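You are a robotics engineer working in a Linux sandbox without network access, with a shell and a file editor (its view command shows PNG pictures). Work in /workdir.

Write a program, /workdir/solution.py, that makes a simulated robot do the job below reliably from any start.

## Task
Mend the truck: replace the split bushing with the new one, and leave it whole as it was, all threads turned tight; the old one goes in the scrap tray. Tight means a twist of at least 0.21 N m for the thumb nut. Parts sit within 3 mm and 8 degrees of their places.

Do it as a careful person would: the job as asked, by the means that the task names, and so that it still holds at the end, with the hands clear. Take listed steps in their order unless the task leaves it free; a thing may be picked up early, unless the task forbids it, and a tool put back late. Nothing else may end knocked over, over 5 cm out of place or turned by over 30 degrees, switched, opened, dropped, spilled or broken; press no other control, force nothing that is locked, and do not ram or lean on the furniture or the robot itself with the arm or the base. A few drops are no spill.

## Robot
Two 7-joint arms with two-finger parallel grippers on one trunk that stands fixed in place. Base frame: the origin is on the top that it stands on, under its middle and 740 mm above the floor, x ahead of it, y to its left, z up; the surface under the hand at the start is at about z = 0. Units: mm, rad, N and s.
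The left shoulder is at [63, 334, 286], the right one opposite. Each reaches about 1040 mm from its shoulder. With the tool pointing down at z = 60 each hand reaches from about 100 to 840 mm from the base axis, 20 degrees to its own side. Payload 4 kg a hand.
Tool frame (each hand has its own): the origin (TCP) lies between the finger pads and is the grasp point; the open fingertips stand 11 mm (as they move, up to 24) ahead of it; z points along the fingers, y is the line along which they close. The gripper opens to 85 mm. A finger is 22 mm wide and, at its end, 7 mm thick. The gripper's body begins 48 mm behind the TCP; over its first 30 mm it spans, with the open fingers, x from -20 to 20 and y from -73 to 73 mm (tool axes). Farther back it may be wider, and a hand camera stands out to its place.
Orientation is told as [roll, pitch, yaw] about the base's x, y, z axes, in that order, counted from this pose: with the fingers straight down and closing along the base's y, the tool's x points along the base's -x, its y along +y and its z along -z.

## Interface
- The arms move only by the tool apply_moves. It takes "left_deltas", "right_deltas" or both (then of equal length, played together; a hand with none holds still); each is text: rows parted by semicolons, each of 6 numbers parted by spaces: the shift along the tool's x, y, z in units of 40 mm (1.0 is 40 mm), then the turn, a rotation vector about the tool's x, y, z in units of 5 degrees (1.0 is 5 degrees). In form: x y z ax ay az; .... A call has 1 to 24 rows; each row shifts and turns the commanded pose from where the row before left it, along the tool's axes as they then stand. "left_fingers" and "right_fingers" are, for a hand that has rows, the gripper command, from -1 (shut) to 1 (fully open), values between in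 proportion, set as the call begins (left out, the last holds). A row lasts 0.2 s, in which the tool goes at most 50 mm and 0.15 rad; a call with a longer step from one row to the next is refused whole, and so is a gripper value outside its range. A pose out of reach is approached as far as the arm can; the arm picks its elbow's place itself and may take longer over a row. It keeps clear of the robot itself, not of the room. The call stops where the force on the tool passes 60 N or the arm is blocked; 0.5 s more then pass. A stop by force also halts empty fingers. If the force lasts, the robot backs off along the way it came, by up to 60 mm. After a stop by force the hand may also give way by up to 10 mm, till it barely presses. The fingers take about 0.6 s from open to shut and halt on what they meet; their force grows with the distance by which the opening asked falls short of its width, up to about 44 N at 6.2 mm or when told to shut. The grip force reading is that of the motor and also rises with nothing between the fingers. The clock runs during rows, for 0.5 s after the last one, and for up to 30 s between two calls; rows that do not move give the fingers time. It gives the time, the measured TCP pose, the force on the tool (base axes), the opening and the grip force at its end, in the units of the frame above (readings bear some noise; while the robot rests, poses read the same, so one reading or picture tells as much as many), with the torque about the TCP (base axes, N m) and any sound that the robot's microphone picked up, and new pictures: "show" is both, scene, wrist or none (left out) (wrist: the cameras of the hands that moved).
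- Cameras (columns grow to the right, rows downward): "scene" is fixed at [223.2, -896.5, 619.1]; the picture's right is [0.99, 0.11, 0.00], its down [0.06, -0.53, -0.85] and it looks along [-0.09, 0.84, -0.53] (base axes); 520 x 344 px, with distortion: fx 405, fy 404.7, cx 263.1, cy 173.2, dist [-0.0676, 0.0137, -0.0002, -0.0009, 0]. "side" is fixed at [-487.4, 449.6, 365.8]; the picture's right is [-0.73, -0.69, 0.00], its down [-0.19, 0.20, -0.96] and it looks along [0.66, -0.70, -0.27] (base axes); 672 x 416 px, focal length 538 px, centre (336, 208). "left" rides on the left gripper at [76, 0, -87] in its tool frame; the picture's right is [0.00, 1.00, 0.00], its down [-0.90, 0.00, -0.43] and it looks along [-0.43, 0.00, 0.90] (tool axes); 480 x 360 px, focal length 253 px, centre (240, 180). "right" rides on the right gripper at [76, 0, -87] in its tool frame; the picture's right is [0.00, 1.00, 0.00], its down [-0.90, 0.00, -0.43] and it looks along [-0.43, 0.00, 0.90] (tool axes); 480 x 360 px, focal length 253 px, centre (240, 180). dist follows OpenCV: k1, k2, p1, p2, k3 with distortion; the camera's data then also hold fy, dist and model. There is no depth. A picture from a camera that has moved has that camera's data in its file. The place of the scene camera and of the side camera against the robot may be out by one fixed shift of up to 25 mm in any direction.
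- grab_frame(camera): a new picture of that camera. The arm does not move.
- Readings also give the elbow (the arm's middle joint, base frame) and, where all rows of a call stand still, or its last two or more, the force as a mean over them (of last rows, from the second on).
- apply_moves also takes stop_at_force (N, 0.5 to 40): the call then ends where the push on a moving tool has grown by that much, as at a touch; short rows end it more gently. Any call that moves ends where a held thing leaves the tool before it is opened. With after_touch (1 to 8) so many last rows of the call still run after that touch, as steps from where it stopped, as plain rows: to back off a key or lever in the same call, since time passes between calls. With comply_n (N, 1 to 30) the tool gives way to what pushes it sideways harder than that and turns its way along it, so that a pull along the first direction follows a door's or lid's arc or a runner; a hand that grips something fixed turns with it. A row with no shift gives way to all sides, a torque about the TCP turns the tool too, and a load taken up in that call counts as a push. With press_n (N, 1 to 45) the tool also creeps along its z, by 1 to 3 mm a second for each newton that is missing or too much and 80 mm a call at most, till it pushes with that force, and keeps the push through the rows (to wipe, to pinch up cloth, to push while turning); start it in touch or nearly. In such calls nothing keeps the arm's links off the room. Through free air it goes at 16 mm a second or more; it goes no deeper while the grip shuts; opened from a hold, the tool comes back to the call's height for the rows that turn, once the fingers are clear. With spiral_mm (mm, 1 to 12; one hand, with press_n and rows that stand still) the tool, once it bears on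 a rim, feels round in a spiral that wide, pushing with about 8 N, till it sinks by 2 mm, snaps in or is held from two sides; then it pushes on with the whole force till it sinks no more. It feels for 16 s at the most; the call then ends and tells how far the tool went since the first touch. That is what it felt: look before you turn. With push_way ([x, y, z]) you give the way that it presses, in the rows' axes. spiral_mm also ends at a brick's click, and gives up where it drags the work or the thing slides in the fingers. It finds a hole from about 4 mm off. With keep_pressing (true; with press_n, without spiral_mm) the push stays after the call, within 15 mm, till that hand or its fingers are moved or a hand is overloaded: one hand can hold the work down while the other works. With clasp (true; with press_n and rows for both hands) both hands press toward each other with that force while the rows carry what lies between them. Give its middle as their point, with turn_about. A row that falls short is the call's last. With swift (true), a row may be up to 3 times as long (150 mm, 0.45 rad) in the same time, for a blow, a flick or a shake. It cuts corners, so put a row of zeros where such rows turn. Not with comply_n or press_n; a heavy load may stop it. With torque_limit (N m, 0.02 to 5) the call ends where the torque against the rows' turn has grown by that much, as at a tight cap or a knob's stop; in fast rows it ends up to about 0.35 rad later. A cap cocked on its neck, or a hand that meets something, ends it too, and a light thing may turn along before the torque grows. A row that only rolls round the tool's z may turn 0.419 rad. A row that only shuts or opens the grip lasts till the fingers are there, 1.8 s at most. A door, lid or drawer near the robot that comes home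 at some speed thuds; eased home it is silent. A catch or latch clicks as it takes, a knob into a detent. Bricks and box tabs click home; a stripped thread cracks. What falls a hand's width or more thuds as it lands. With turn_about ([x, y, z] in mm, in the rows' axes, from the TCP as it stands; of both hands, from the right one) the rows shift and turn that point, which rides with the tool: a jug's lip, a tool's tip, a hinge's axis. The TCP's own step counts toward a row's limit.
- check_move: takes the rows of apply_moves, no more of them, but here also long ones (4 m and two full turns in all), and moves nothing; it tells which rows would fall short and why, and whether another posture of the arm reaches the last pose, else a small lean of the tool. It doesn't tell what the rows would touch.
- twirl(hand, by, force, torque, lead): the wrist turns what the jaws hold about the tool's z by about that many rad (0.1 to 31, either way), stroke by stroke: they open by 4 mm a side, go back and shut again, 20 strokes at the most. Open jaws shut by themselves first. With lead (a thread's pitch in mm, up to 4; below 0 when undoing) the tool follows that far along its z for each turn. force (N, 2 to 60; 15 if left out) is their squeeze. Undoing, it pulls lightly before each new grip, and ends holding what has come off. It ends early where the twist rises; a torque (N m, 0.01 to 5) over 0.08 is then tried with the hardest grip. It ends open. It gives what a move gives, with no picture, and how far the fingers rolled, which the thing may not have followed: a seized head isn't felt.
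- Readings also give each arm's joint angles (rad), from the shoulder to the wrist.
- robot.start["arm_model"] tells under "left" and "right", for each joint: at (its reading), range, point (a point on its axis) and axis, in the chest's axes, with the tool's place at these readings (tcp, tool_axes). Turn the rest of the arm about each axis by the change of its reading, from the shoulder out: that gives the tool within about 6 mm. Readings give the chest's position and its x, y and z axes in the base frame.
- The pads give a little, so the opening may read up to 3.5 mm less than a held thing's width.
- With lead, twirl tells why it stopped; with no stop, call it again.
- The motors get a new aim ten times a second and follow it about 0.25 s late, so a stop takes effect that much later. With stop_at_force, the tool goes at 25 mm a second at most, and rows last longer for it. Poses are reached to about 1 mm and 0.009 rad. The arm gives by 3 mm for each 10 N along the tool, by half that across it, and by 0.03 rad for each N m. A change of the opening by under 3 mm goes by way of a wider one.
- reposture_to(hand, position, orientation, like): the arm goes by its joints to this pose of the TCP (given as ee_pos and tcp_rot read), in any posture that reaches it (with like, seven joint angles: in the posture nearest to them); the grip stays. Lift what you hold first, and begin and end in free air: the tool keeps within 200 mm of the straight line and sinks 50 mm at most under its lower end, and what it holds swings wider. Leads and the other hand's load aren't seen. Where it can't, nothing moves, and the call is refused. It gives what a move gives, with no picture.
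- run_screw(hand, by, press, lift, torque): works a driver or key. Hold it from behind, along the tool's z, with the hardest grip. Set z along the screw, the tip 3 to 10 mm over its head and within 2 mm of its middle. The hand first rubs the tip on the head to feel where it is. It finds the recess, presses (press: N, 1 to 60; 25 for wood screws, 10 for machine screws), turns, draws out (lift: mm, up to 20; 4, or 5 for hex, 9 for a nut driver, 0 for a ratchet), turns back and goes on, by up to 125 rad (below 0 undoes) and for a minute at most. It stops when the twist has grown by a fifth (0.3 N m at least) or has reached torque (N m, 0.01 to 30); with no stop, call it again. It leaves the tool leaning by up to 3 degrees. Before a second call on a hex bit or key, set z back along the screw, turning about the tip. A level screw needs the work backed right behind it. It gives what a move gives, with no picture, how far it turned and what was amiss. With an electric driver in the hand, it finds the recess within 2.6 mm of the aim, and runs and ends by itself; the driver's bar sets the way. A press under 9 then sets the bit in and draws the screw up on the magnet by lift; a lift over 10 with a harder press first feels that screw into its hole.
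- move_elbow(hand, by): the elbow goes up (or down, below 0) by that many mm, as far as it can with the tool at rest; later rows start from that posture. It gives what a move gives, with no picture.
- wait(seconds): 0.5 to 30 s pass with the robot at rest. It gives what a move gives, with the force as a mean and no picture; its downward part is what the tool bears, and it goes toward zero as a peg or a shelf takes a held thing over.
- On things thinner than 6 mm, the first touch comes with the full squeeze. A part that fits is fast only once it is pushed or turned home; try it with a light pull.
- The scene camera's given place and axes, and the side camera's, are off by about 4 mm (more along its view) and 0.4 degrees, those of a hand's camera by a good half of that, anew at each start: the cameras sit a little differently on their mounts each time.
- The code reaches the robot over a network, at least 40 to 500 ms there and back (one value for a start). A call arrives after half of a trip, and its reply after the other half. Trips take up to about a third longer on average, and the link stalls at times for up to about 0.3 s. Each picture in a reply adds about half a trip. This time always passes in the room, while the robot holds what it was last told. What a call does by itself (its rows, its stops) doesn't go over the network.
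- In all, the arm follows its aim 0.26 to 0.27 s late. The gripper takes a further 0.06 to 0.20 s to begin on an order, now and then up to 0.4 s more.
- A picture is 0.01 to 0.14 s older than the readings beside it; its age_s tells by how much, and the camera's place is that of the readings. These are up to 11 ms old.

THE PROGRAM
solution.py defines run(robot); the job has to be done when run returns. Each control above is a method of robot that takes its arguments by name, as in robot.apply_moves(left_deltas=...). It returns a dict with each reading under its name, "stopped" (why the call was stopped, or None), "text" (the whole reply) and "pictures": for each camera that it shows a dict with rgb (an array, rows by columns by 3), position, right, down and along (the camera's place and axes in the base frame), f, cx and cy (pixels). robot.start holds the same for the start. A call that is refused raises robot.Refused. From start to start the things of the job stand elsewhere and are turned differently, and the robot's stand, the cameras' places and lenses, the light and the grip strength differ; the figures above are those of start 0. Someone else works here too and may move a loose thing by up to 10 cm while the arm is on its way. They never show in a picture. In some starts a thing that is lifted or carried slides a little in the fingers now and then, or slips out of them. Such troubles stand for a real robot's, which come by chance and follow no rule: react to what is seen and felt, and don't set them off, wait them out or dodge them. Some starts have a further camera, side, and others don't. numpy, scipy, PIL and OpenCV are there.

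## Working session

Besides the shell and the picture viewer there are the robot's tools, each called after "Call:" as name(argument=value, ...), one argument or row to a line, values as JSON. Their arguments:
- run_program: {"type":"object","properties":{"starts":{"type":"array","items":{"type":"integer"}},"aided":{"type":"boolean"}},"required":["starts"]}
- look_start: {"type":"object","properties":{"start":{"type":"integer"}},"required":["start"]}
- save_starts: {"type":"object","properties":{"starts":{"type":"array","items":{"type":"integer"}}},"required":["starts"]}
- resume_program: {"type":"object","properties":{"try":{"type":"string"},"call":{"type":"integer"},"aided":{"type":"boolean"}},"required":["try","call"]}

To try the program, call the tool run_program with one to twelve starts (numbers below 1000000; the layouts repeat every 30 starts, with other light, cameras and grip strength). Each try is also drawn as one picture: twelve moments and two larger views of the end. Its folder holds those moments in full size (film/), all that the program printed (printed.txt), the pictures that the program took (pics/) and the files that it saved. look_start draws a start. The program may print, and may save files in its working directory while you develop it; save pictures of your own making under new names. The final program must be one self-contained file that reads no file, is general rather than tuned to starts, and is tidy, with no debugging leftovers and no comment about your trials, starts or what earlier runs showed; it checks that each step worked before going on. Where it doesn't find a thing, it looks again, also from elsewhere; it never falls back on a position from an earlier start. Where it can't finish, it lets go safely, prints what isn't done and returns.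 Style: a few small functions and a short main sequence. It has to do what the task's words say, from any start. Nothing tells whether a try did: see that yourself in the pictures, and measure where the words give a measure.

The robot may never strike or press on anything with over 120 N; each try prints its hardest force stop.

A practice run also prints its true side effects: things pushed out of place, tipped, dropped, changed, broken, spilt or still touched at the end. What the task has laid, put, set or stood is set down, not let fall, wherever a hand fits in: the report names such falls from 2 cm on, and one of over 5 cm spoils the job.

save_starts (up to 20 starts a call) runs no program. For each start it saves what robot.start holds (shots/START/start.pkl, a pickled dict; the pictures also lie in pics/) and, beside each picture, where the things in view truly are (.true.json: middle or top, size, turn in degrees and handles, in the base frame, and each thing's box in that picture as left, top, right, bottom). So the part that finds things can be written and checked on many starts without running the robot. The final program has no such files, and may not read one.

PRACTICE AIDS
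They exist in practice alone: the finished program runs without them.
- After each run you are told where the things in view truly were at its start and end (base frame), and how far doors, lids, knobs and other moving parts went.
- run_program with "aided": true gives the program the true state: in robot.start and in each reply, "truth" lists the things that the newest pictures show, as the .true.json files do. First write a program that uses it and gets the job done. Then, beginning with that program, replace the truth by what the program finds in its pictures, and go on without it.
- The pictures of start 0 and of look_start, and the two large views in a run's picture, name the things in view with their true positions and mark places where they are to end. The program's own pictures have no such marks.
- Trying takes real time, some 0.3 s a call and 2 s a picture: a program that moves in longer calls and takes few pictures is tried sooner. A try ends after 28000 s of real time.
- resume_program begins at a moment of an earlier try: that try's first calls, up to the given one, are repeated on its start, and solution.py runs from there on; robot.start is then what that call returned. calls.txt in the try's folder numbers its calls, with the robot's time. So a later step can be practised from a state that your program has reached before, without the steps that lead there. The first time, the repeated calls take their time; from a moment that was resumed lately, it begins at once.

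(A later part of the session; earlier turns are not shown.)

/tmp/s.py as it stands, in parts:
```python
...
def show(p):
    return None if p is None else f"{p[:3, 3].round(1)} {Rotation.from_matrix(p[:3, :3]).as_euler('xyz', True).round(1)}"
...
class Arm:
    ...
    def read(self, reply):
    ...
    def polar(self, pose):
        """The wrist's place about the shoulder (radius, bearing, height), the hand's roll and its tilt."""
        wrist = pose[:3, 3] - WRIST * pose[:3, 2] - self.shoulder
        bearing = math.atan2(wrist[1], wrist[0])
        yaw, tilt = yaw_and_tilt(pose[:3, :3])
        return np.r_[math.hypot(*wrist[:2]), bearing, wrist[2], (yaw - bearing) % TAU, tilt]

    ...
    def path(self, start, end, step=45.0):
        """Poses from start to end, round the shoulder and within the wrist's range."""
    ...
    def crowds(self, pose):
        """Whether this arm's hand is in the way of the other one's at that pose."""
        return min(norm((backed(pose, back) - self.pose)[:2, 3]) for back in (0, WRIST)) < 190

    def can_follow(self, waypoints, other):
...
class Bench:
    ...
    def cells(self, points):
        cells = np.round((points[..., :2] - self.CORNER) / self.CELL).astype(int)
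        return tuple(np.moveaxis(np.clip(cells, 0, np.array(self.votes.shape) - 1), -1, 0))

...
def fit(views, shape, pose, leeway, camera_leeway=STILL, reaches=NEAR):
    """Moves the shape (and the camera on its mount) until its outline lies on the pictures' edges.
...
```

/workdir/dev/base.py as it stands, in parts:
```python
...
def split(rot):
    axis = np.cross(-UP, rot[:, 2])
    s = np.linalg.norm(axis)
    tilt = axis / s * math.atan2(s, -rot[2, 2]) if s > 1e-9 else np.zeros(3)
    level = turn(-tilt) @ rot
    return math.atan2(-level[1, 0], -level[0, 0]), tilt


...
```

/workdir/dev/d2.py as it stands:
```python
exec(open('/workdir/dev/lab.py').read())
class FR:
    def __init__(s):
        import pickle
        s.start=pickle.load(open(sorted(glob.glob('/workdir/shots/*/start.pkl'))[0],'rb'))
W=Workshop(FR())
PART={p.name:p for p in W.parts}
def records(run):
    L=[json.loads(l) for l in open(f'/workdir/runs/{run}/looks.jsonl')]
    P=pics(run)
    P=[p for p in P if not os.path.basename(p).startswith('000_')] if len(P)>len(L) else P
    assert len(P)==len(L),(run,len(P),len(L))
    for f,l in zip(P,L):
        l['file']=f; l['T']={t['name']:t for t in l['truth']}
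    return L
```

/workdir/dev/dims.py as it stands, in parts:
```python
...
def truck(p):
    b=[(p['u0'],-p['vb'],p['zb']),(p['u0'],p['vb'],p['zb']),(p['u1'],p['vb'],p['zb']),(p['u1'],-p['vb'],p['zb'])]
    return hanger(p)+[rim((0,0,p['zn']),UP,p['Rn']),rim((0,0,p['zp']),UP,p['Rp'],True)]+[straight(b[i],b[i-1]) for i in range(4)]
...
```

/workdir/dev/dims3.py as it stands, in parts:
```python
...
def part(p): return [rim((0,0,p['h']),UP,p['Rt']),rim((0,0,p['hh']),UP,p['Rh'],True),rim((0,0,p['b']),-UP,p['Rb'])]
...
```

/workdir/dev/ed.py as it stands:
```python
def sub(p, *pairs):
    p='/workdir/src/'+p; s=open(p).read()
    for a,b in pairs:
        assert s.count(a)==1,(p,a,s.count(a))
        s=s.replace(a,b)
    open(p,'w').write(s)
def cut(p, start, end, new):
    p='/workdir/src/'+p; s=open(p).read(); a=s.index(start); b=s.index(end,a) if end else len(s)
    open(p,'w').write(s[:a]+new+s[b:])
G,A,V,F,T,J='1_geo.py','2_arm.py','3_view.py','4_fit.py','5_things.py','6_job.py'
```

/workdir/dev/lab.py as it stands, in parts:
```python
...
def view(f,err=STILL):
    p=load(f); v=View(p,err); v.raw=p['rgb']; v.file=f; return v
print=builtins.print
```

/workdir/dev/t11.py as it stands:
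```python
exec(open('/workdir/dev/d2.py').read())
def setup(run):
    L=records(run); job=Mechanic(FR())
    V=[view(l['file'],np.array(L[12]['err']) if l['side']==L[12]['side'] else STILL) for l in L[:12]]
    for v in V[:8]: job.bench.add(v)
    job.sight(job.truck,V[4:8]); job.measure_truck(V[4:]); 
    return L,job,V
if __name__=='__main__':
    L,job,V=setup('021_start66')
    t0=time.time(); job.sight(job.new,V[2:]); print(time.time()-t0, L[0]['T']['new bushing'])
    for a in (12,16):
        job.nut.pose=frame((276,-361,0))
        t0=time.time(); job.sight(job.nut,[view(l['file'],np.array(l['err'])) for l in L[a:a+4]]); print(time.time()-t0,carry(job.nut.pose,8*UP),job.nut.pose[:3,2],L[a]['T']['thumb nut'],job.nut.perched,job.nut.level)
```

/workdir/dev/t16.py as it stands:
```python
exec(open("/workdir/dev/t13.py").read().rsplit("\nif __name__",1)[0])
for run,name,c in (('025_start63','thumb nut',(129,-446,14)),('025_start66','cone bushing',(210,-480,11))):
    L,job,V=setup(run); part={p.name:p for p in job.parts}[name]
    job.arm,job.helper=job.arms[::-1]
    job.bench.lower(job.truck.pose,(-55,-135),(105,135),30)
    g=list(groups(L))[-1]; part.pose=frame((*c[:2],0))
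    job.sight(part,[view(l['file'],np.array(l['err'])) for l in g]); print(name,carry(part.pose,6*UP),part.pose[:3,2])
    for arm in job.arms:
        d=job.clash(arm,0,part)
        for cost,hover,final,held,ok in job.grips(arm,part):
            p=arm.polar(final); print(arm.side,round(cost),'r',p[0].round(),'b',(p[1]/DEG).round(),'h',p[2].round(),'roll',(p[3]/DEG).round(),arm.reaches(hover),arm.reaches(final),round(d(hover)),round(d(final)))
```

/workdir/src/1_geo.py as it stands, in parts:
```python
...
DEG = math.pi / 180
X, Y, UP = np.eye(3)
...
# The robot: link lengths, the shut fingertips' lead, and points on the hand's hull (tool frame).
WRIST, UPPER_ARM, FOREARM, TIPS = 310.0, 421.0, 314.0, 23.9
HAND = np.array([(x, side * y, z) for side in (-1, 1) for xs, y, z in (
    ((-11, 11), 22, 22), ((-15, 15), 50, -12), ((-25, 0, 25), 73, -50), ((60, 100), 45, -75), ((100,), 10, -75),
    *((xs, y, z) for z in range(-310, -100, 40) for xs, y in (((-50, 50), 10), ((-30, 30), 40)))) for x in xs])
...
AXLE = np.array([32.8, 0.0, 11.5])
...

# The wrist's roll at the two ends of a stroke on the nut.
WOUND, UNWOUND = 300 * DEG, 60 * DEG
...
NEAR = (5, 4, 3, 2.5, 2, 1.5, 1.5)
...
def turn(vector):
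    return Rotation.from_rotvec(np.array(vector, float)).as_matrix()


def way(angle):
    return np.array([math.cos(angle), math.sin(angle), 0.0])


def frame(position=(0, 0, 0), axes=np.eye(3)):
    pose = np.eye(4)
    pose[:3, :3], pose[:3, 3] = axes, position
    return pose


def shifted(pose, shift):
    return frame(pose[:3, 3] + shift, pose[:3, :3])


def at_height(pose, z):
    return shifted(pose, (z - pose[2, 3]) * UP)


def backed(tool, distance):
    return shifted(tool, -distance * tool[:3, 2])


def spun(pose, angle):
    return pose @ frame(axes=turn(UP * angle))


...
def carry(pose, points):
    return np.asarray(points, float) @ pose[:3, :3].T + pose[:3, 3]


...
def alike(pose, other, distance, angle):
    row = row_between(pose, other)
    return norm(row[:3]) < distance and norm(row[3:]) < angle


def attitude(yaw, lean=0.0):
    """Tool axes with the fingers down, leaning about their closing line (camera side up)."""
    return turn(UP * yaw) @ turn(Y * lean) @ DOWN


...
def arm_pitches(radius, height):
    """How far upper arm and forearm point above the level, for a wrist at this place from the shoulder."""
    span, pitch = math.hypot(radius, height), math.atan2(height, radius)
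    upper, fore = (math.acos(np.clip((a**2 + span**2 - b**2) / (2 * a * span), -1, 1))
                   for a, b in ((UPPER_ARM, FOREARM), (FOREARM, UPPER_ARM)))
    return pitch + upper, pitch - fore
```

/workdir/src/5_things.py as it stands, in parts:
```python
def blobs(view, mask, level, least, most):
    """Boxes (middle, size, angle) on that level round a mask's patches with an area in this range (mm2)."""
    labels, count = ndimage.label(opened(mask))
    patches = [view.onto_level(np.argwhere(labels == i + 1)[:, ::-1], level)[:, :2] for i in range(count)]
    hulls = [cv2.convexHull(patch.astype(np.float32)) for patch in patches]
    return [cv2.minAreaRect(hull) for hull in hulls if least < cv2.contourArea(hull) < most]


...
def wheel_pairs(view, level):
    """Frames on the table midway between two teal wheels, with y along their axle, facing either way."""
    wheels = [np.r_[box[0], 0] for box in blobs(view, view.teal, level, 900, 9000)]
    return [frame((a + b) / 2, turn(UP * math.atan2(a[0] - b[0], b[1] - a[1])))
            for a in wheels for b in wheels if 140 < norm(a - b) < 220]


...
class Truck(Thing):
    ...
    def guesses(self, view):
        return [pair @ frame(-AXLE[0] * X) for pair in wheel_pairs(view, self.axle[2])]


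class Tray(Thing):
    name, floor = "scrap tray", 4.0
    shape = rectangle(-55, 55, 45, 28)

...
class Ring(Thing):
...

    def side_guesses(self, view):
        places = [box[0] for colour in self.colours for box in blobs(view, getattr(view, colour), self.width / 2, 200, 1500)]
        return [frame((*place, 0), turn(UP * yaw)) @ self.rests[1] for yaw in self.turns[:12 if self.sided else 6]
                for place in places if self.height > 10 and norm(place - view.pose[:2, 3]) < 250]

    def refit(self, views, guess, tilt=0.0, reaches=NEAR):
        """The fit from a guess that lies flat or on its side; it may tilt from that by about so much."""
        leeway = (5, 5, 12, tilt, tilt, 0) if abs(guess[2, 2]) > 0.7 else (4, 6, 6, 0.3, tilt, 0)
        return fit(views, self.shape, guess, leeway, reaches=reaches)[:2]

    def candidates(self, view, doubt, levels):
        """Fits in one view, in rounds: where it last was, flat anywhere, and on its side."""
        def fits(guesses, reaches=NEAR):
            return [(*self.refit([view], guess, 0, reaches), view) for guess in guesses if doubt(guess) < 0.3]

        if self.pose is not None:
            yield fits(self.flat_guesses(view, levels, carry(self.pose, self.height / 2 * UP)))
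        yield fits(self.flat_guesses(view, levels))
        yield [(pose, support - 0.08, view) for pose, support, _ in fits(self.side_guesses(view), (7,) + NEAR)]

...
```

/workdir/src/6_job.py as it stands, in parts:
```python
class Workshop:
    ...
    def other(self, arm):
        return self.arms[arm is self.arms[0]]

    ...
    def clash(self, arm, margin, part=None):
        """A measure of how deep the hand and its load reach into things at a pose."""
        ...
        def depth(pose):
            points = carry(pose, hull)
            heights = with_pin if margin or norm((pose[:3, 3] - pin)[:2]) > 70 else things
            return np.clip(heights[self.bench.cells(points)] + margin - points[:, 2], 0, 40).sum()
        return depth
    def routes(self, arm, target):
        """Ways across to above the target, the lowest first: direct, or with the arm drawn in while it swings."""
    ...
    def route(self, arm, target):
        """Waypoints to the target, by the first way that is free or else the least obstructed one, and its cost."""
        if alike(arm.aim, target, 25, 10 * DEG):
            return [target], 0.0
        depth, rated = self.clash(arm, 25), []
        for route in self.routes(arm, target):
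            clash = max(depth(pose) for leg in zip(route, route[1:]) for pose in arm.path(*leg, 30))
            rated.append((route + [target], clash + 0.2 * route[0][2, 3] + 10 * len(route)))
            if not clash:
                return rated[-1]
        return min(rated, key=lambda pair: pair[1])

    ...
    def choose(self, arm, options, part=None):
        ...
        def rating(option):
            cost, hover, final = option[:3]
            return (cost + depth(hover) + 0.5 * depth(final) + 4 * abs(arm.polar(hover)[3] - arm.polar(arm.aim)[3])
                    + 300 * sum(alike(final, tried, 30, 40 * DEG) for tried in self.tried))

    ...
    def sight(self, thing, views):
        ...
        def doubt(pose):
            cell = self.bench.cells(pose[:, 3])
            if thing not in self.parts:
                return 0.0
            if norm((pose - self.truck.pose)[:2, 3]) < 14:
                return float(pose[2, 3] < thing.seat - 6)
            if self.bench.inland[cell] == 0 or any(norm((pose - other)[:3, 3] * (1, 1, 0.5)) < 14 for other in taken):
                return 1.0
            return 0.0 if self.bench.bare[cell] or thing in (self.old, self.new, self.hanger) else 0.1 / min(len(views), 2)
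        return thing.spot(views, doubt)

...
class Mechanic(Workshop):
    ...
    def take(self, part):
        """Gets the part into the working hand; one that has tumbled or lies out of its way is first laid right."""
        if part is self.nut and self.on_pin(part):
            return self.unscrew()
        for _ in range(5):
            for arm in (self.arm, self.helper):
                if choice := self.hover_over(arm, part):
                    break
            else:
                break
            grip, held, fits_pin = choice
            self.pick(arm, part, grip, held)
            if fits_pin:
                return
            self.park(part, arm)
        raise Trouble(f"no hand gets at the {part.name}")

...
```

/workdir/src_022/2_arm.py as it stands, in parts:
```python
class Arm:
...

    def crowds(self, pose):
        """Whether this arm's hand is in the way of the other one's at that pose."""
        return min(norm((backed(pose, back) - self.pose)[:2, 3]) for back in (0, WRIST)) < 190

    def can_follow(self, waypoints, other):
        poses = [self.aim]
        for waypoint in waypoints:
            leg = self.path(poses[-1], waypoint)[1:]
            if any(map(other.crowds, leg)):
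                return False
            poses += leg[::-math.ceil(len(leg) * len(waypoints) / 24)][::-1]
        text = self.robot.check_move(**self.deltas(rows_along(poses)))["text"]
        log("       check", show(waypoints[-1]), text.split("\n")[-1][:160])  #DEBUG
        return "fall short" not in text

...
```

```bash
cd /workdir && cp -r src src_025 && python3 - <<'E'
exec(open('dev/ed.py').read())
cut(A,'    def crowds(self, pose):','    def can_follow','''    def bones(self, pose):
        """Points along the arm's links, with the tool at this pose and the elbow up."""
        radius, bearing, height = self.polar(pose)[:3]
        pitch = arm_pitches(radius, height)[0]
        elbow = self.shoulder + UPPER_ARM * (math.cos(pitch) * way(bearing) + math.sin(pitch) * UP)
        joints = np.array([self.shoulder, elbow, backed(pose, WRIST)[:3, 3], pose[:3, 3]])
        return np.linspace(joints[:-1], joints[1:], 9).reshape(-1, 3)

    def crowding(self, pose, other):
        """By how much this arm, with its tool at that pose, comes too near to the other arm or its hand."""
        hands = min(norm((backed(pose, back) - other.pose)[:2, 3]) for back in (0, WRIST))
        links = norm(self.bones(pose)[:, None] - other.bones(other.pose), axis=2).min()
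        return max(190 - hands, 140 - links, 0)

''')
sub(A,('''    def can_follow(self, waypoints, other):
        poses = [self.aim]
        for waypoint in waypoints:
            leg = self.path(poses[-1], waypoint)[1:]
            if any(map(other.crowds, leg)):
                return False
''','''    def can_follow(self, waypoints, other):
        poses = [self.aim]
        for waypoint in waypoints:
            leg = self.path(poses[-1], waypoint)[1:]
            if any(self.crowding(pose, other) > 25 for pose in leg):
                return False
'''))
E
grep -n "crowds" src/*.py; grep -n " r  *[0-9]* \[" runs/025_start80/log.txt | tail -2 | cut -c1-200; sed -n 795,804p runs/025_start80/log.txt | cut -c1-200; grep -h "meet the other arm" runs/02[0-3]*/log.txt | wc -l;  grep -l "meet the other arm" runs/02*/log.txt
```

```text
src/6_job.py:96:                    and not other.crowds(option[1]) and depth(option[1]) < 400)
718:1001.3 travel<make_way_for  r 15 [ 495.1 -538.3  349.5] e[ 0.1 -0.3 -0.2] y-0.1 t0.2 F[ 0.5 -0.1  0.1] Tz0.02 w41.5 sw10 j[-12, 24, 23, 69, -9, 89, -147]  
914:1110.8 withdraw             r  2 [ 495.  -538.2  349.7] e[-0.  -0.1  0.2] y-0.0 t0.2 F[-0.1  0.5 -0.3] Tz0.0 w41.5 sw9 j[-12, 24, 23, 69, -9, 89, -147]  
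== put on cone bushing
       check [ 239.7 -340.1   24.7] [180.   0. 165.] every row is in reach
       chosen, cost 0, clash 0 0 top 123 legs 3 way 0
1071.8 travel<hover_over    l  6 [ 238.4 -341.5  124. ] e[-1.3 -1.4  1.1] y-14.9 t0.1 F[ 0.3 -0.5  0.2] Tz0.0 w36.1 sw15 j[72, 66, -12, 30, 11, 85, 117]  
1072.9 travel<hover_over    l  2 [ 239.9 -341.3   85.5] e[ 0.2 -1.2  0.8] y-14.9 t0.2 F[ 0.  -0.3 -0.7] Tz0.0 w36.1 sw14 j[72, 67, -12, 34, 11, 79, 116]  
1073.9 fingers<hover_over   l  1 [ 239.8 -341.3   85.7] e[ 0.1 -0.8  0.7] y-14.9 t0.2 F[ 0.4 -0.3 -0.3] Tz0.02 w41.9 sw14 j[72, 67, -12, 34, 11, 79, 116]  
       look new[140, -150, 48]y-27t178 hanger[165, -150, 66]y-90t3 cone[240, -341, 6]y80t0 washer[160, 40, 3]y-149t0 nut[21, -180, 8]y109t0
       find cone bushing in 1: [0.97, 0.96, 0.74, 0.46] [ 239.8 -340.2   -0.1] [0. 0. 0.]
1075.3 sound<pick           l  3 [ 239.9 -340.6   58.8] e[ 0.1 -0.4 -0.2] y-14.9 t0.2 F[-0.6  0.8  0.3] Tz-0.01 w41.9 sw13 j[72, 68, -12, 36, 11, 76, 116]  
1078.4 slide<sound          l 12 [ 240.1 -339.2   22.2] e[0.5 0.9 3.8] y-14.9 t0.1 F[ 0.2 -0.6  1. ] Tz-0.03 w42.7 sw13 j[72, 70, -12, 39, 12, 72, 116]  ["stopped in row 12 (left hand): the force on t
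32
runs/020_start58/log.txt
runs/023_start80/log.txt
runs/023_start81/log.txt
runs/024_start80/log.txt
runs/025_start80/log.txt
```

```bash
cd /workdir && python3 - <<'E'
exec(open('dev/ed.py').read())
sub(J,("and not other.crowds(option[1]) and depth(option[1]) < 400)","and not arm.crowding(option[1], other) and depth(option[1]) < 400)"),
("clash = max(depth(pose) for leg in zip(route, route[1:]) for pose in arm.path(*leg, 30))",
 "clash = max(depth(pose) + 20 * arm.crowding(pose, other) for leg in zip(route, route[1:]) for pose in arm.path(*leg, 30))"),
("depth, rated = self.clash(arm, 25), []","depth, other, rated = self.clash(arm, 25), self.other(arm), []"))
E
cat dev/lab.py | head -20
cat > dev/t17.py <<'E'
exec(open('/workdir/dev/t11.py').read().split("if __name__")[0])
L,job,V=setup('025_start80')
a,b=job.arms
b.pose=b.aim=frame((495,-538,350),attitude(0)); a.pose=a.aim=frame((238.7,-340.4,49.8),attitude(-14.9*DEG))
print(show(job.truck.pose))
def links(p): return norm(a.bones(p)[:,None]-b.bones(b.pose),axis=2).min()
for yaw in (0,180):
  final=frame((141,-149.7,130),attitude(yaw*DEG))
  for side in [(-75, 0, 0), (-70, 45, 0), (-70, -45, 0),(0,0,0)]:
    g=shifted(final,job.truck.pose[:3,:3]@side)
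    r=next(iter(job.routes(a,g)))
    print(yaw,side,[round(links(p)) for p in a.path(a.aim,r[0])+a.path(r[0],r[1])])
    r,c=job.route(a,g); print('   ',c,[p[:3,3].round() for p in r],[round(links(p)) for leg in zip([a.aim]+r,r) for p in a.path(*leg)])
E
python3 dev/t17.py 2>&1 | grep -v find | cut -c1-330; grep -h -B1 "meet the other arm" runs/023_start8[01]/log.txt | cut -c1-220 | head -20
```

```text
import sys, glob, json, os, time
sys.path.insert(0,'/workdir/dev')
from tools import load
from PIL import Image, ImageDraw
src=''.join(open(f).read() for f in sorted(glob.glob('/workdir/src/*.py')))
exec(compile(src,'src','exec'))
def pics(run, side='*'):
    return sorted(f for f in glob.glob(f'/workdir/runs/{run}/pics/*_{side}.png') if f.endswith(('left.png','right.png')))
def tile(ims,cols,out='/workdir/viz/s.png',scale=1):
    ims=[cv2.resize(np.clip(i,0,255).astype(np.uint8),None,fx=scale,fy=scale,interpolation=cv2.INTER_AREA if scale<1 else cv2.INTER_CUBIC) for i in ims]
    h=max(i.shape[0] for i in ims); w=max(i.shape[1] for i in ims)
    S=np.zeros((h*((len(ims)+cols-1)//cols),w*cols,3),np.uint8)
    for k,i in enumerate(ims):
        if i.ndim==2: i=np.dstack([i]*3)
        S[k//cols*h:k//cols*h+i.shape[0],k%cols*w:k%cols*w+i.shape[1]]=i
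    Image.fromarray(S).save(out)
def label(im,t):
    im=np.ascontiguousarray(np.clip(im,0,255).astype(np.uint8)); cv2.putText(im,t,(3,14),0,0.45,(255,255,0),1); return im
def draw(view,shape,pose,s=3,pad=12,box=None,gain=1.3,im=None):
    pts,px,n=outline(view,shape,pose)
       truck [ 140.1 -149.7    0. ] [ 0.   0.  -0.1] 0.80748874 [-0.05 -0.04  0.03] [-0.01  0.01  0.01]
[ 140.1 -149.7    0. ] [ 0.   0.  -0.1]
0 (-75, 0, 0) [138, 126, 113, 113, 96, 91, 99, 113, 129, 152, 181]
    696.4563388162261 [array([ 239., -340.,  145.]), array([ 176., -105.,  160.]), array([  66., -120.,  160.]), array([  66., -150.,  160.]), array([  66., -150.,  130.])] [138, 128, 120, 109, 109, 115, 134, 161, 191, 223, 253, 253, 231, 217, 210, 210, 181, 181, 181]
0 (-70, 45, 0) [138, 126, 113, 113, 99, 101, 118, 137, 161, 191, 226]
    696.4563388162261 [array([ 239., -340.,  145.]), array([ 176., -105.,  160.]), array([  71., -105.,  160.]), array([  71., -105.,  160.]), array([  71., -105.,  130.])] [138, 128, 120, 109, 109, 115, 134, 161, 191, 223, 253, 253, 237, 227, 226, 226, 226, 226, 226]
0 (-70, -45, 0) [138, 126, 113, 113, 93, 84, 89, 100, 113, 136]
    696.4563388162261 [array([ 239., -340.,  145.]), array([ 176., -105.,  160.]), array([  69., -120.,  160.]), array([  71., -195.,  160.]), array([  71., -195.,  130.])] [138, 128, 120, 109, 109, 115, 134, 161, 191, 223, 253, 253, 232, 217, 211, 211, 173, 136, 136, 136]
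0 (0, 0, 0) [138, 126, 113, 113, 109, 121, 143, 170, 198]
    696.4563388162261 [array([ 239., -340.,  145.]), array([ 176., -105.,  160.]), array([ 135., -114.,  160.]), array([ 141., -150.,  160.]), array([ 141., -150.,  130.])] [138, 128, 120, 109, 109, 115, 134, 161, 191, 223, 253, 253, 240, 229, 229, 198, 198, 198]
180 (-75, 0, 0) [138, 126, 113, 113, 107, 101, 97, 95, 93, 92, 91, 92, 94, 98, 103, 107, 110, 115, 119, 123, 128, 134, 141, 148, 156, 164, 172, 181]
    696.4563388162261 [array([ 239., -340.,  145.]), array([ 176., -105.,  160.]), array([  66., -120.,  160.]), array([  66., -150.,  160.]), array([  66., -150.,  130.])] [138, 128, 120, 109, 109, 115, 134, 161, 191, 223, 253, 253, 250, 247, 244, 242, 239, 236, 234, 231, 229, 227, 225, 223, 221, 219, 218, 217, 215, 214, 213, 2
180 (-70, 45, 0) [138, 126, 113, 113, 107, 103, 100, 99, 99, 99, 101, 105, 110, 116, 122, 127, 133, 139, 145, 152, 159, 168, 176, 186, 195, 205, 215, 226]
    696.4563388162261 [array([ 239., -340.,  145.]), array([ 176., -105.,  160.]), array([  71., -105.,  160.]), array([  71., -105.,  160.]), array([  71., -105.,  130.])] [138, 128, 120, 109, 109, 115, 134, 161, 191, 223, 253, 253, 251, 249, 246, 244, 242, 240, 239, 237, 235, 234, 232, 231, 230, 229, 228, 227, 227, 226, 226, 2
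180 (-70, -45, 0) [138, 126, 113, 113, 107, 101, 96, 93, 90, 88, 85, 84, 83, 84, 86, 89, 93, 95, 97, 100, 103, 105, 109, 113, 118, 124, 130, 136]
    696.4563388162261 [array([ 239., -340.,  145.]), array([ 176., -105.,  160.]), array([  69., -120.,  160.]), array([  71., -195.,  160.]), array([  71., -195.,  130.])] [138, 128, 120, 109, 109, 115, 134, 161, 191, 223, 253, 253, 250, 248, 245, 242, 239, 237, 234, 232, 230, 228, 226, 224, 222, 220, 219, 217, 216, 215, 214, 2
180 (0, 0, 0) [138, 126, 113, 113, 111, 109, 108, 109, 109, 111, 114, 116, 119, 122, 126, 130, 135, 140, 146, 152, 158, 164, 169, 174, 180, 186, 192, 198]
    696.4563388162261 [array([ 239., -340.,  145.]), array([ 176., -105.,  160.]), array([ 135., -114.,  160.]), array([ 141., -150.,  160.]), array([ 141., -150.,  130.])] [138, 128, 120, 109, 109, 115, 134, 161, 191, 223, 253, 253, 252, 251, 250, 249, 248, 247, 246, 244, 243, 242, 241, 240, 239, 238, 237, 236, 235, 234, 233, 2
 178.1 unscrew<take         l  4 [ 139.  -150.1  140. ] e[-1.1 -0.1  0.3] y-140.6 t0.1 F[0.  0.1 0.6] Tz0.02 w28.8 sw-20 j[102, 36, 34, 94, -24, 57, -99] H[ 0.1 -0.1 24. ]t0 
       check [ 240.  -340.    30.9] [180.   0.  60.] left hand would fall short: row 5, 6 (row 5: the arm would meet the other arm; short by 20.0 mm and 0.035 rad; another posture of the arm reaches the last pose)
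       check [ 220.  -340.    30.9] [180.   0.  30.] left hand would fall short: row 5, 6 (row 5: the arm would meet the other arm; short by 22.0 mm and 0.017 rad; another posture of the arm reaches the last pose)
       check [ 220.  -340.    30.9] [180.   0.  60.] left hand would fall short: row 5, 6 (row 5: the arm would meet the other arm; short by 22.0 mm and 0.035 rad; another posture of the arm reaches the last pose)
--
 204.5 travel<park          l  2 [ 140.3 -149.5  162.5] e[0.  0.3 1.1] y-179.9 t0.0 F[0.  0.  0.9] Tz0.0 w26.6 sw6 j[75, 32, -8, 91, 5, 57, -85] H[-0.3  0.5 21.5]t3 
 208.8 travel<park          l  9 [ 216.4 -301.2  149.7] e[-24.   38.1   3.3] y-132.4 t0.3 F[-0.1  0.4 -0.5] Tz0.0 w26.6 sw46 j[61, 62, -50, 47, 43, 84, -142] H[-0.8  0.2 21.7]t3 ['left hand out of reach, approached as fa
 209.6 travel<park          l  3 [ 216.1 -301.3  149.6] e[-24.3  38.    3.2] y-132.5 t0.3 F[ 0.1 -0.2 -0.4] Tz-0.01 w26.6 sw46 j[61, 62, -50, 47, 43, 84, -142] H[-0.5  0.3 21.6]t3 ['left hand out of reach, approached as 
 210.4 travel<park          l  3 [ 216.1 -301.3  149.6] e[-24.3  38.    3.2] y-132.5 t0.3 F[0.3 0.2 0.3] Tz0.03 w26.6 sw46 j[61, 62, -50, 47, 43, 84, -142] H[-0.5  0.3 21.6]t3 ['left hand out of reach, approached as far 
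!! Trying again: the left hand does not get to [ 240. -339.  146.].
       check [ 240.4 -339.3   24.9] [180.   0.  60.] left hand would fall short: row 2, 3 (row 2: the arm would meet the other arm; short by 22.0 mm and 0.105 rad; another posture of the arm reaches the last pose)
       check [ 220.4 -339.3   24.9] [180.   0.  60.] left hand would fall short: row 2, 3 (row 2: the arm would meet the other arm; short by 19.0 mm and 0.105 rad; another posture of the arm reaches the last pose)
       check [ 200.7 -359.6   24.9] [180.   0.  30.] left hand would fall short: row 2, 3, 4 (row 2: the arm would meet the other arm; short by 28.0 mm and 0.105 rad; another posture of the arm reaches the last po
       check [ 220.7 -339.6   24.9] [180.   0.  30.] left hand would fall short: row 2, 3, 4 (row 2: the arm would meet the other arm; short by 13.0 mm and 0.105 rad; another posture of the arm reaches the last po
       check [ 220.4 -359.3   24.9] [180.   0.  60.] left hand would fall short: row 2, 3, 4 (row 2: the arm would meet the other arm; short by 31.0 mm and 0.07 rad; another posture of the arm reaches the last pos
       check [ 220.7 -359.6   24.9] [180.   0.  30.] left hand would fall short: row 2, 3, 4 (row 2: the arm would meet the other arm; short by 31.0 mm and 0.105 rad; another posture of the arm reaches the last po
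       check [ 200.8 -360.    24.9] [180.   0.  -0.] left hand would fall short: row 2, 3, 4, 5, 6, 7 (row 2: the arm would meet the other arm; short by 14.0 mm and 0.14 rad; another posture of the arm reaches the
       check [ 220.8 -360.    24.9] [180.   0.  -0.] left hand would fall short: row 2, 3, 4 (row 2: the arm would meet the other arm; short by 18.0 mm and 0.14 rad; another posture of the arm reaches the last pos
       check [ 220.7 -340.4   24.9] [180.   0. -30.] left hand would fall short: row 2, 3, 4, 5, 6, 7, 8 (row 2: the arm would meet the other arm; short by 3.0 mm and 0.14 rad; another posture of the arm reaches t
       check [ 200.7 -360.4   24.9] [180.   0. -30.] left hand would fall short: row 2, 3, 4, 5, 6, 7, 8 (row 2: the arm would meet the other arm; short by 17.0 mm and 0.279 rad; another posture of the arm reaches
```

```bash
cd /workdir && python3 - <<'E'
exec(open('dev/ed.py').read())
sub(A,("return max(190 - hands, 140 - links, 0)","return max(215 - hands, 150 - links, 0)"),
 ('''By how much this arm, with its tool at that pose, comes too near to the other arm or its hand.''','''By how much this arm, with its tool at that pose, comes nearer to the other one than is comfortable.'''),
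 ("self.crowding(pose, other) > 25","self.crowding(pose, other) > CROWDED"))
sub(G,("WRIST, UPPER_ARM, FOREARM, TIPS = 310.0, 421.0, 314.0, 23.9\n","WRIST, UPPER_ARM, FOREARM, TIPS = 310.0, 421.0, 314.0, 23.9\n"),
 ("# The wrist's roll at","# How far an arm may come into the room that is kept round the other one.\nCROWDED = 25.0\n\n# The wrist's roll at"))
sub(J,("and not arm.crowding(option[1], other) and","and arm.crowding(option[1], other) < CROWDED and"),
 ("20 * arm.crowding(pose, other)","10 * arm.crowding(pose, other)"),
 ('''                    + 300 * sum(alike(final, tried, 30, 40 * DEG) for tried in self.tried))''',
  '''                    + 5 * arm.crowding(at_height(hover, 170), other)
                    + 150 * sum(alike(final, tried, 30, angle * DEG) for tried in self.tried for angle in (12, 40)))'''))
E
python3 dev/t16.py 2>&1 | grep -v "find\|truck" | awk '{print}' | cut -c1-120 | head -70
```

```text
thumb nut [ 129.81 -446.27   13.13] [-1.    0.01 -0.  ]
left 449 r 776.0 b -88.0 h -592.0 roll 268.0 False False 2479 2542
left 421 r 777.0 b -94.0 h -574.0 roll 274.0 False False 2520 2543
left 385 r 788.0 b -101.0 h -523.0 roll 280.0 False False 2560 2578
left 396 r 782.0 b -98.0 h -549.0 roll 97.0 False False 2516 2541
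left 370 r 792.0 b -102.0 h -504.0 roll 102.0 False False 2554 2578
right 449 r 118.0 b -80.0 h -592.0 roll 259.0 False False 2479 2542
right 421 r 128.0 b -116.0 h -574.0 roll 296.0 False False 2520 2543
right 385 r 186.0 b -142.0 h -523.0 roll 322.0 False False 2560 2578
right 396 r 158.0 b -134.0 h -549.0 roll 133.0 False False 2516 2541
right 370 r 203.0 b -146.0 h -504.0 roll 145.0 False False 2554 2578
cone bushing [ 209.49 -481.32   12.23] [-0.98 -0.21  0.  ]
left 121 r 828.0 b -83.0 h 48.0 roll 95.0 False False 512 693
left 149 r 839.0 b -88.0 h 30.0 roll 101.0 False False 846 1192
left 185 r 859.0 b -94.0 h -21.0 roll 106.0 False False 1362 1949
left 164 r 850.0 b -92.0 h 5.0 roll 284.0 False False 868 1432
left 190 r 866.0 b -95.0 h -40.0 roll 288.0 False False 1362 1880
right 121 r 192.0 b -57.0 h 48.0 roll 70.0 False False 512 693
right 149 r 180.0 b -81.0 h 30.0 roll 94.0 False False 846 1192
right 185 r 206.0 b -107.0 h -21.0 roll 119.0 False False 1362 1949
right 164 r 191.0 b -97.0 h 5.0 roll 289.0 False False 868 1432
right 190 r 217.0 b -112.0 h -40.0 roll 304.0 False False 1362 1880
```

```bash
cd /workdir && python3 - <<'E'
exec(open('dev/ed.py').read())
sub(G,("((-11, 11), 22, 22)","((-11, 11), 26, 22)"))
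sub(T,('''    def side_guesses(self, view):
        places = [box[0] for colour in self.colours for box in blobs(view, getattr(view, colour), self.width / 2, 200, 1500)]
        return [frame((*place, 0), turn(UP * yaw)) @ self.rests[1] for yaw in self.turns[:12 if self.sided else 6]
                for place in places if self.height > 10 and norm(place - view.pose[:2, 3]) < 250]
''','''    def side_guesses(self, view, levels):
        places = [np.r_[box[0], level] for colour in self.colours for level in levels
                  for box in blobs(view, getattr(view, colour), level + self.width / 2, 200, 1500)]
        return [frame(place, turn(UP * yaw)) @ self.rests[1] for yaw in self.turns[:12 if self.sided else 6]
                for place in places if self.height > 10 and norm((place - view.pose[:3, 3])[:2]) < 250]
'''),
("fits(self.side_guesses(view), (7,) + NEAR)","fits(self.side_guesses(view, levels[::4]), (7,) + NEAR)"),
('''        leeway = (5, 5, 12, tilt, tilt, 0) if abs(guess[2, 2]) > 0.7 else (4, 6, 6, 0.3, tilt, 0)
        return fit(views, self.shape, guess, leeway, reaches=reaches)[:2]
''','''        if abs(guess[2, 2]) > 0.7:
            return fit(views, self.shape, guess, (5, 5, 12, tilt, tilt, 0), reaches=reaches)[:2]
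        x_down = spun(guess, math.atan2(-guess[2, 1], -guess[2, 0]))
        return fit(views, self.shape, x_down, (4, 6, 6, 0.3, tilt, 0), reaches=reaches)[:2]
'''),
('''        return [pair @ frame(-AXLE[0] * X) for pair in wheel_pairs(view, self.axle[2])]
''','''        return [pair @ frame(-AXLE[0] * X) for pair in wheel_pairs(view, self.axle[2])]

    def in_plate(self, points):
        """How many of the points lie within its base plate."""
        return 0 if self.pose is None else (abs(carry(inv(self.pose), points) - 24.9 * X) < (67, 52, 17)).all(1).sum()
'''))
sub(J,("return np.clip(heights[self.bench.cells(points)] + margin - points[:, 2], 0, 40).sum()",
 "return np.clip(heights[self.bench.cells(points)] + margin - points[:, 2], 0, 40).sum() + 80 * self.truck.in_plate(points)"),
 ('''            return 0.0 if self.bench.bare[cell] or thing in (self.old, self.new, self.hanger) else 0.1 / min(len(views), 2)
''','''            if self.bench.bare[cell] or thing in (self.old, self.new, self.hanger):
                return 0.0
            return 0.1 / min(len(views), 2) + 0.12 * (self.bench.height[cell] > 100)
'''),
 ('''            else:
                break
            grip, held, fits_pin = choice''','''            else:
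                self.empty.append(part.pose)
                break
            grip, held, fits_pin = choice'''))
E
python3 dev/t16.py 2>&1 | grep -v "find\|truck" | cut -c1-120 | head -11; cat dev/ev.sh
```

```text
thumb nut [ 129.81 -446.19   13.11] [-1.    0.01 -0.  ]
left 121 r 776.0 b -88.0 h 47.0 roll 88.0 False False 929 1231
left 149 r 777.0 b -94.0 h 28.0 roll 93.0 False False 1170 1652
left 185 r 787.0 b -101.0 h -23.0 roll 100.0 False False 1739 2319
left 164 r 782.0 b -98.0 h 3.0 roll 277.0 False False 1283 1848
left 190 r 791.0 b -102.0 h -42.0 roll 282.0 False False 1742 2247
right 121 r 118.0 b -80.0 h 47.0 roll 79.0 False False 929 1231
right 149 r 128.0 b -117.0 h 28.0 roll 116.0 False False 1170 1652
right 185 r 186.0 b -142.0 h -23.0 roll 142.0 False False 1739 2319
right 164 r 158.0 b -134.0 h 3.0 roll 313.0 False False 1283 1848
right 190 r 203.0 b -146.0 h -42.0 roll 325.0 False False 1742 2247
cd /workdir; export OMP_NUM_THREADS=1 OPENBLAS_NUM_THREADS=1
(python dev/t13.py 024_start60:nut 024_start60:washer 024_start63:nut 024_start65:nut 024_start66:nut > /tmp/a.txt 2>&1 &  python dev/t13.py 024_start72:nut 024_start74:nut 024_start78:nut 024_start80:nut 021_start66:nut > /tmp/b.txt 2>&1; wait); cat /tmp/a.txt /tmp/b.txt | sed -e 's/024_start//' -e 's/  */ /g'
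```

```bash
cd /workdir && cat src/*.py > solution.py && python3 -c "import ast;ast.parse(open('solution.py').read())" && bash dev/ev.sh | cut -c1-150 | head -40
```

```text
60 thumb nut [-23. 86. 8.] t 0 n 4 z 330.0 off 73.0 T:0.94/0 o:0.71/180 F:0.58/171 13s
60 thumb nut [-23. 86. 8.] t 0 n 3 z 171.0 off 2.0 T:0.84/0 o:0.61/180 F:0.39/90 8s
60 thumb nut [-23. 86. 8.] t 0 n 4 z 331.0 off 1.0 T:0.87/0 o:0.73/180 F:0.61/90 12s
60 thumb nut [121. 193. 8.] t 0 n 4 z 329.0 off 205.0 T:0.85/0 o:0.83/24 F:0.00/0 14s
60 thumb nut [121. 193. 8.] t 0 n 4 z 171.0 off 169.0 T:0.84/0 o:0.64/90 F:0.49/90 10s
60 thick washer [-9. 84. 3.] t 180 n 4 z 329.0 off 58.0 T:0.90/0 o:0.00/0 F:0.67/0 4s
60 thick washer [-9. 84. 3.] t 180 n 4 z 171.0 off 0.0 T:0.76/0 o:0.00/0 F:0.42/0 3s
60 thick washer [-9. 84. 3.] t 180 n 4 z 331.0 off 1.0 T:0.89/0 o:0.00/0 F:0.69/0 4s
63 thumb nut [-75. -62. 8.] t 180 n 4 z 171.0 off 94.0 T:0.88/180 o:0.78/0 F:0.46/15 10s
63 thumb nut [-75. -62. 8.] t 180 n 4 z 330.0 off 91.0 T:0.89/180 o:0.93/0 F:0.00/0 <<< 13s
63 thumb nut [142. 250. 14.] t 90 n 3 z 171.0 off 7.0 T:0.88/90 o:0.57/90 F:0.35/90 11s
63 thumb nut [142. 250. 14.] t 90 n 4 z 330.0 off 8.0 T:0.94/90 o:0.77/0 F:0.00/0 15s
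65 thumb nut [ 60. -348. -726.] t 90 n 4 z 169.0 off 366.0 T:0.00/0 o:0.00/0 F:0.53/90 <<< 10s
65 thumb nut [ 60. -348. -726.] t 90 n 4 z 330.0 off 363.0 T:0.00/0 o:0.00/0 F:0.45/90 <<< 9s
65 thumb nut [ 60. -348. -726.] t 90 n 4 z 170.0 off 7.0 T:0.00/0 o:0.00/0 F:0.45/90 <<< 7s
65 thumb nut [ 60. -348. -726.] t 90 n 4 z 331.0 off 6.0 T:0.00/0 o:0.00/0 F:0.63/90 <<< 8s
66 thumb nut [ 26. -68. 22.] t 94 n 4 z 169.0 off 67.0 T:0.00/0 o:0.35/90 F:0.57/90 <<< 9s
66 thumb nut [ 26. -68. 22.] t 94 n 4 z 330.0 off 65.0 T:0.00/0 o:0.00/0 F:0.69/90 <<< 9s
66 thumb nut [ 25. -65. 21.] t 90 n 4 z 170.0 off 4.0 T:0.00/0 o:0.00/0 F:0.50/90 <<< 9s
66 thumb nut [ 25. -65. 21.] t 90 n 4 z 326.0 off 4.0 T:0.00/0 o:0.00/0 F:0.54/90 <<< 10s
72 thumb nut [ 17. 165. 8.] t 0 n 4 z 330.0 off 158.0 T:0.89/0 o:0.70/90 F:0.00/0 15s
72 thumb nut [-171. -94. 8.] t 0 n 4 z 330.0 off 84.0 T:0.95/0 o:0.73/180 F:0.63/169 9s
72 thumb nut [-63. -47. 14.] t 90 n 4 z 329.0 off 117.0 T:0.83/90 o:0.74/90 F:0.40/180 8s
72 thumb nut [-63. -47. 14.] t 90 n 4 z 170.0 off 7.0 T:0.87/90 o:0.63/90 F:0.58/180 9s
72 thumb nut [-63. -47. 14.] t 90 n 4 z 169.0 off 81.0 T:0.88/90 o:0.75/90 F:0.46/90 11s
72 thumb nut [-63. -47. 14.] t 90 n 4 z 332.0 off 5.0 T:0.89/90 o:0.76/0 F:0.65/90 10s
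74 thumb nut [177. -28. 8.] t 180 n 4 z 329.0 off 155.0 T:0.85/180 o:0.82/0 F:-0.34/90 12s
74 thumb nut [177. -28. 8.] t 180 n 4 z 329.0 off 1.0 T:0.83/180 o:0.85/0 F:0.00/0 <<< 16s
78 thumb nut [-19. 62. 14.] t 90 n 4 z 170.0 off 48.0 T:0.86/90 o:0.62/90 F:0.55/90 11s
78 thumb nut [-19. 62. 14.] t 90 n 4 z 329.0 off 48.0 T:0.87/88 o:0.64/90 F:0.73/4 11s
80 thumb nut [-137. -137. 8.] t 0 n 4 z 331.0 off 203.0 T:0.72/0 o:0.57/180 F:0.56/102 13s
021_start66 thumb nut [25. 10. 85.] t 163 n 4 z 170.0 off 25.0 T:0.51/163 o:0.50/17 F:0.39/0 <<< 10s
021_start66 thumb nut [25. 10. 85.] t 163 n 4 z 330.0 off 27.0 T:0.55/164 o:0.64/0 F:0.54/90 <<< 9s
```

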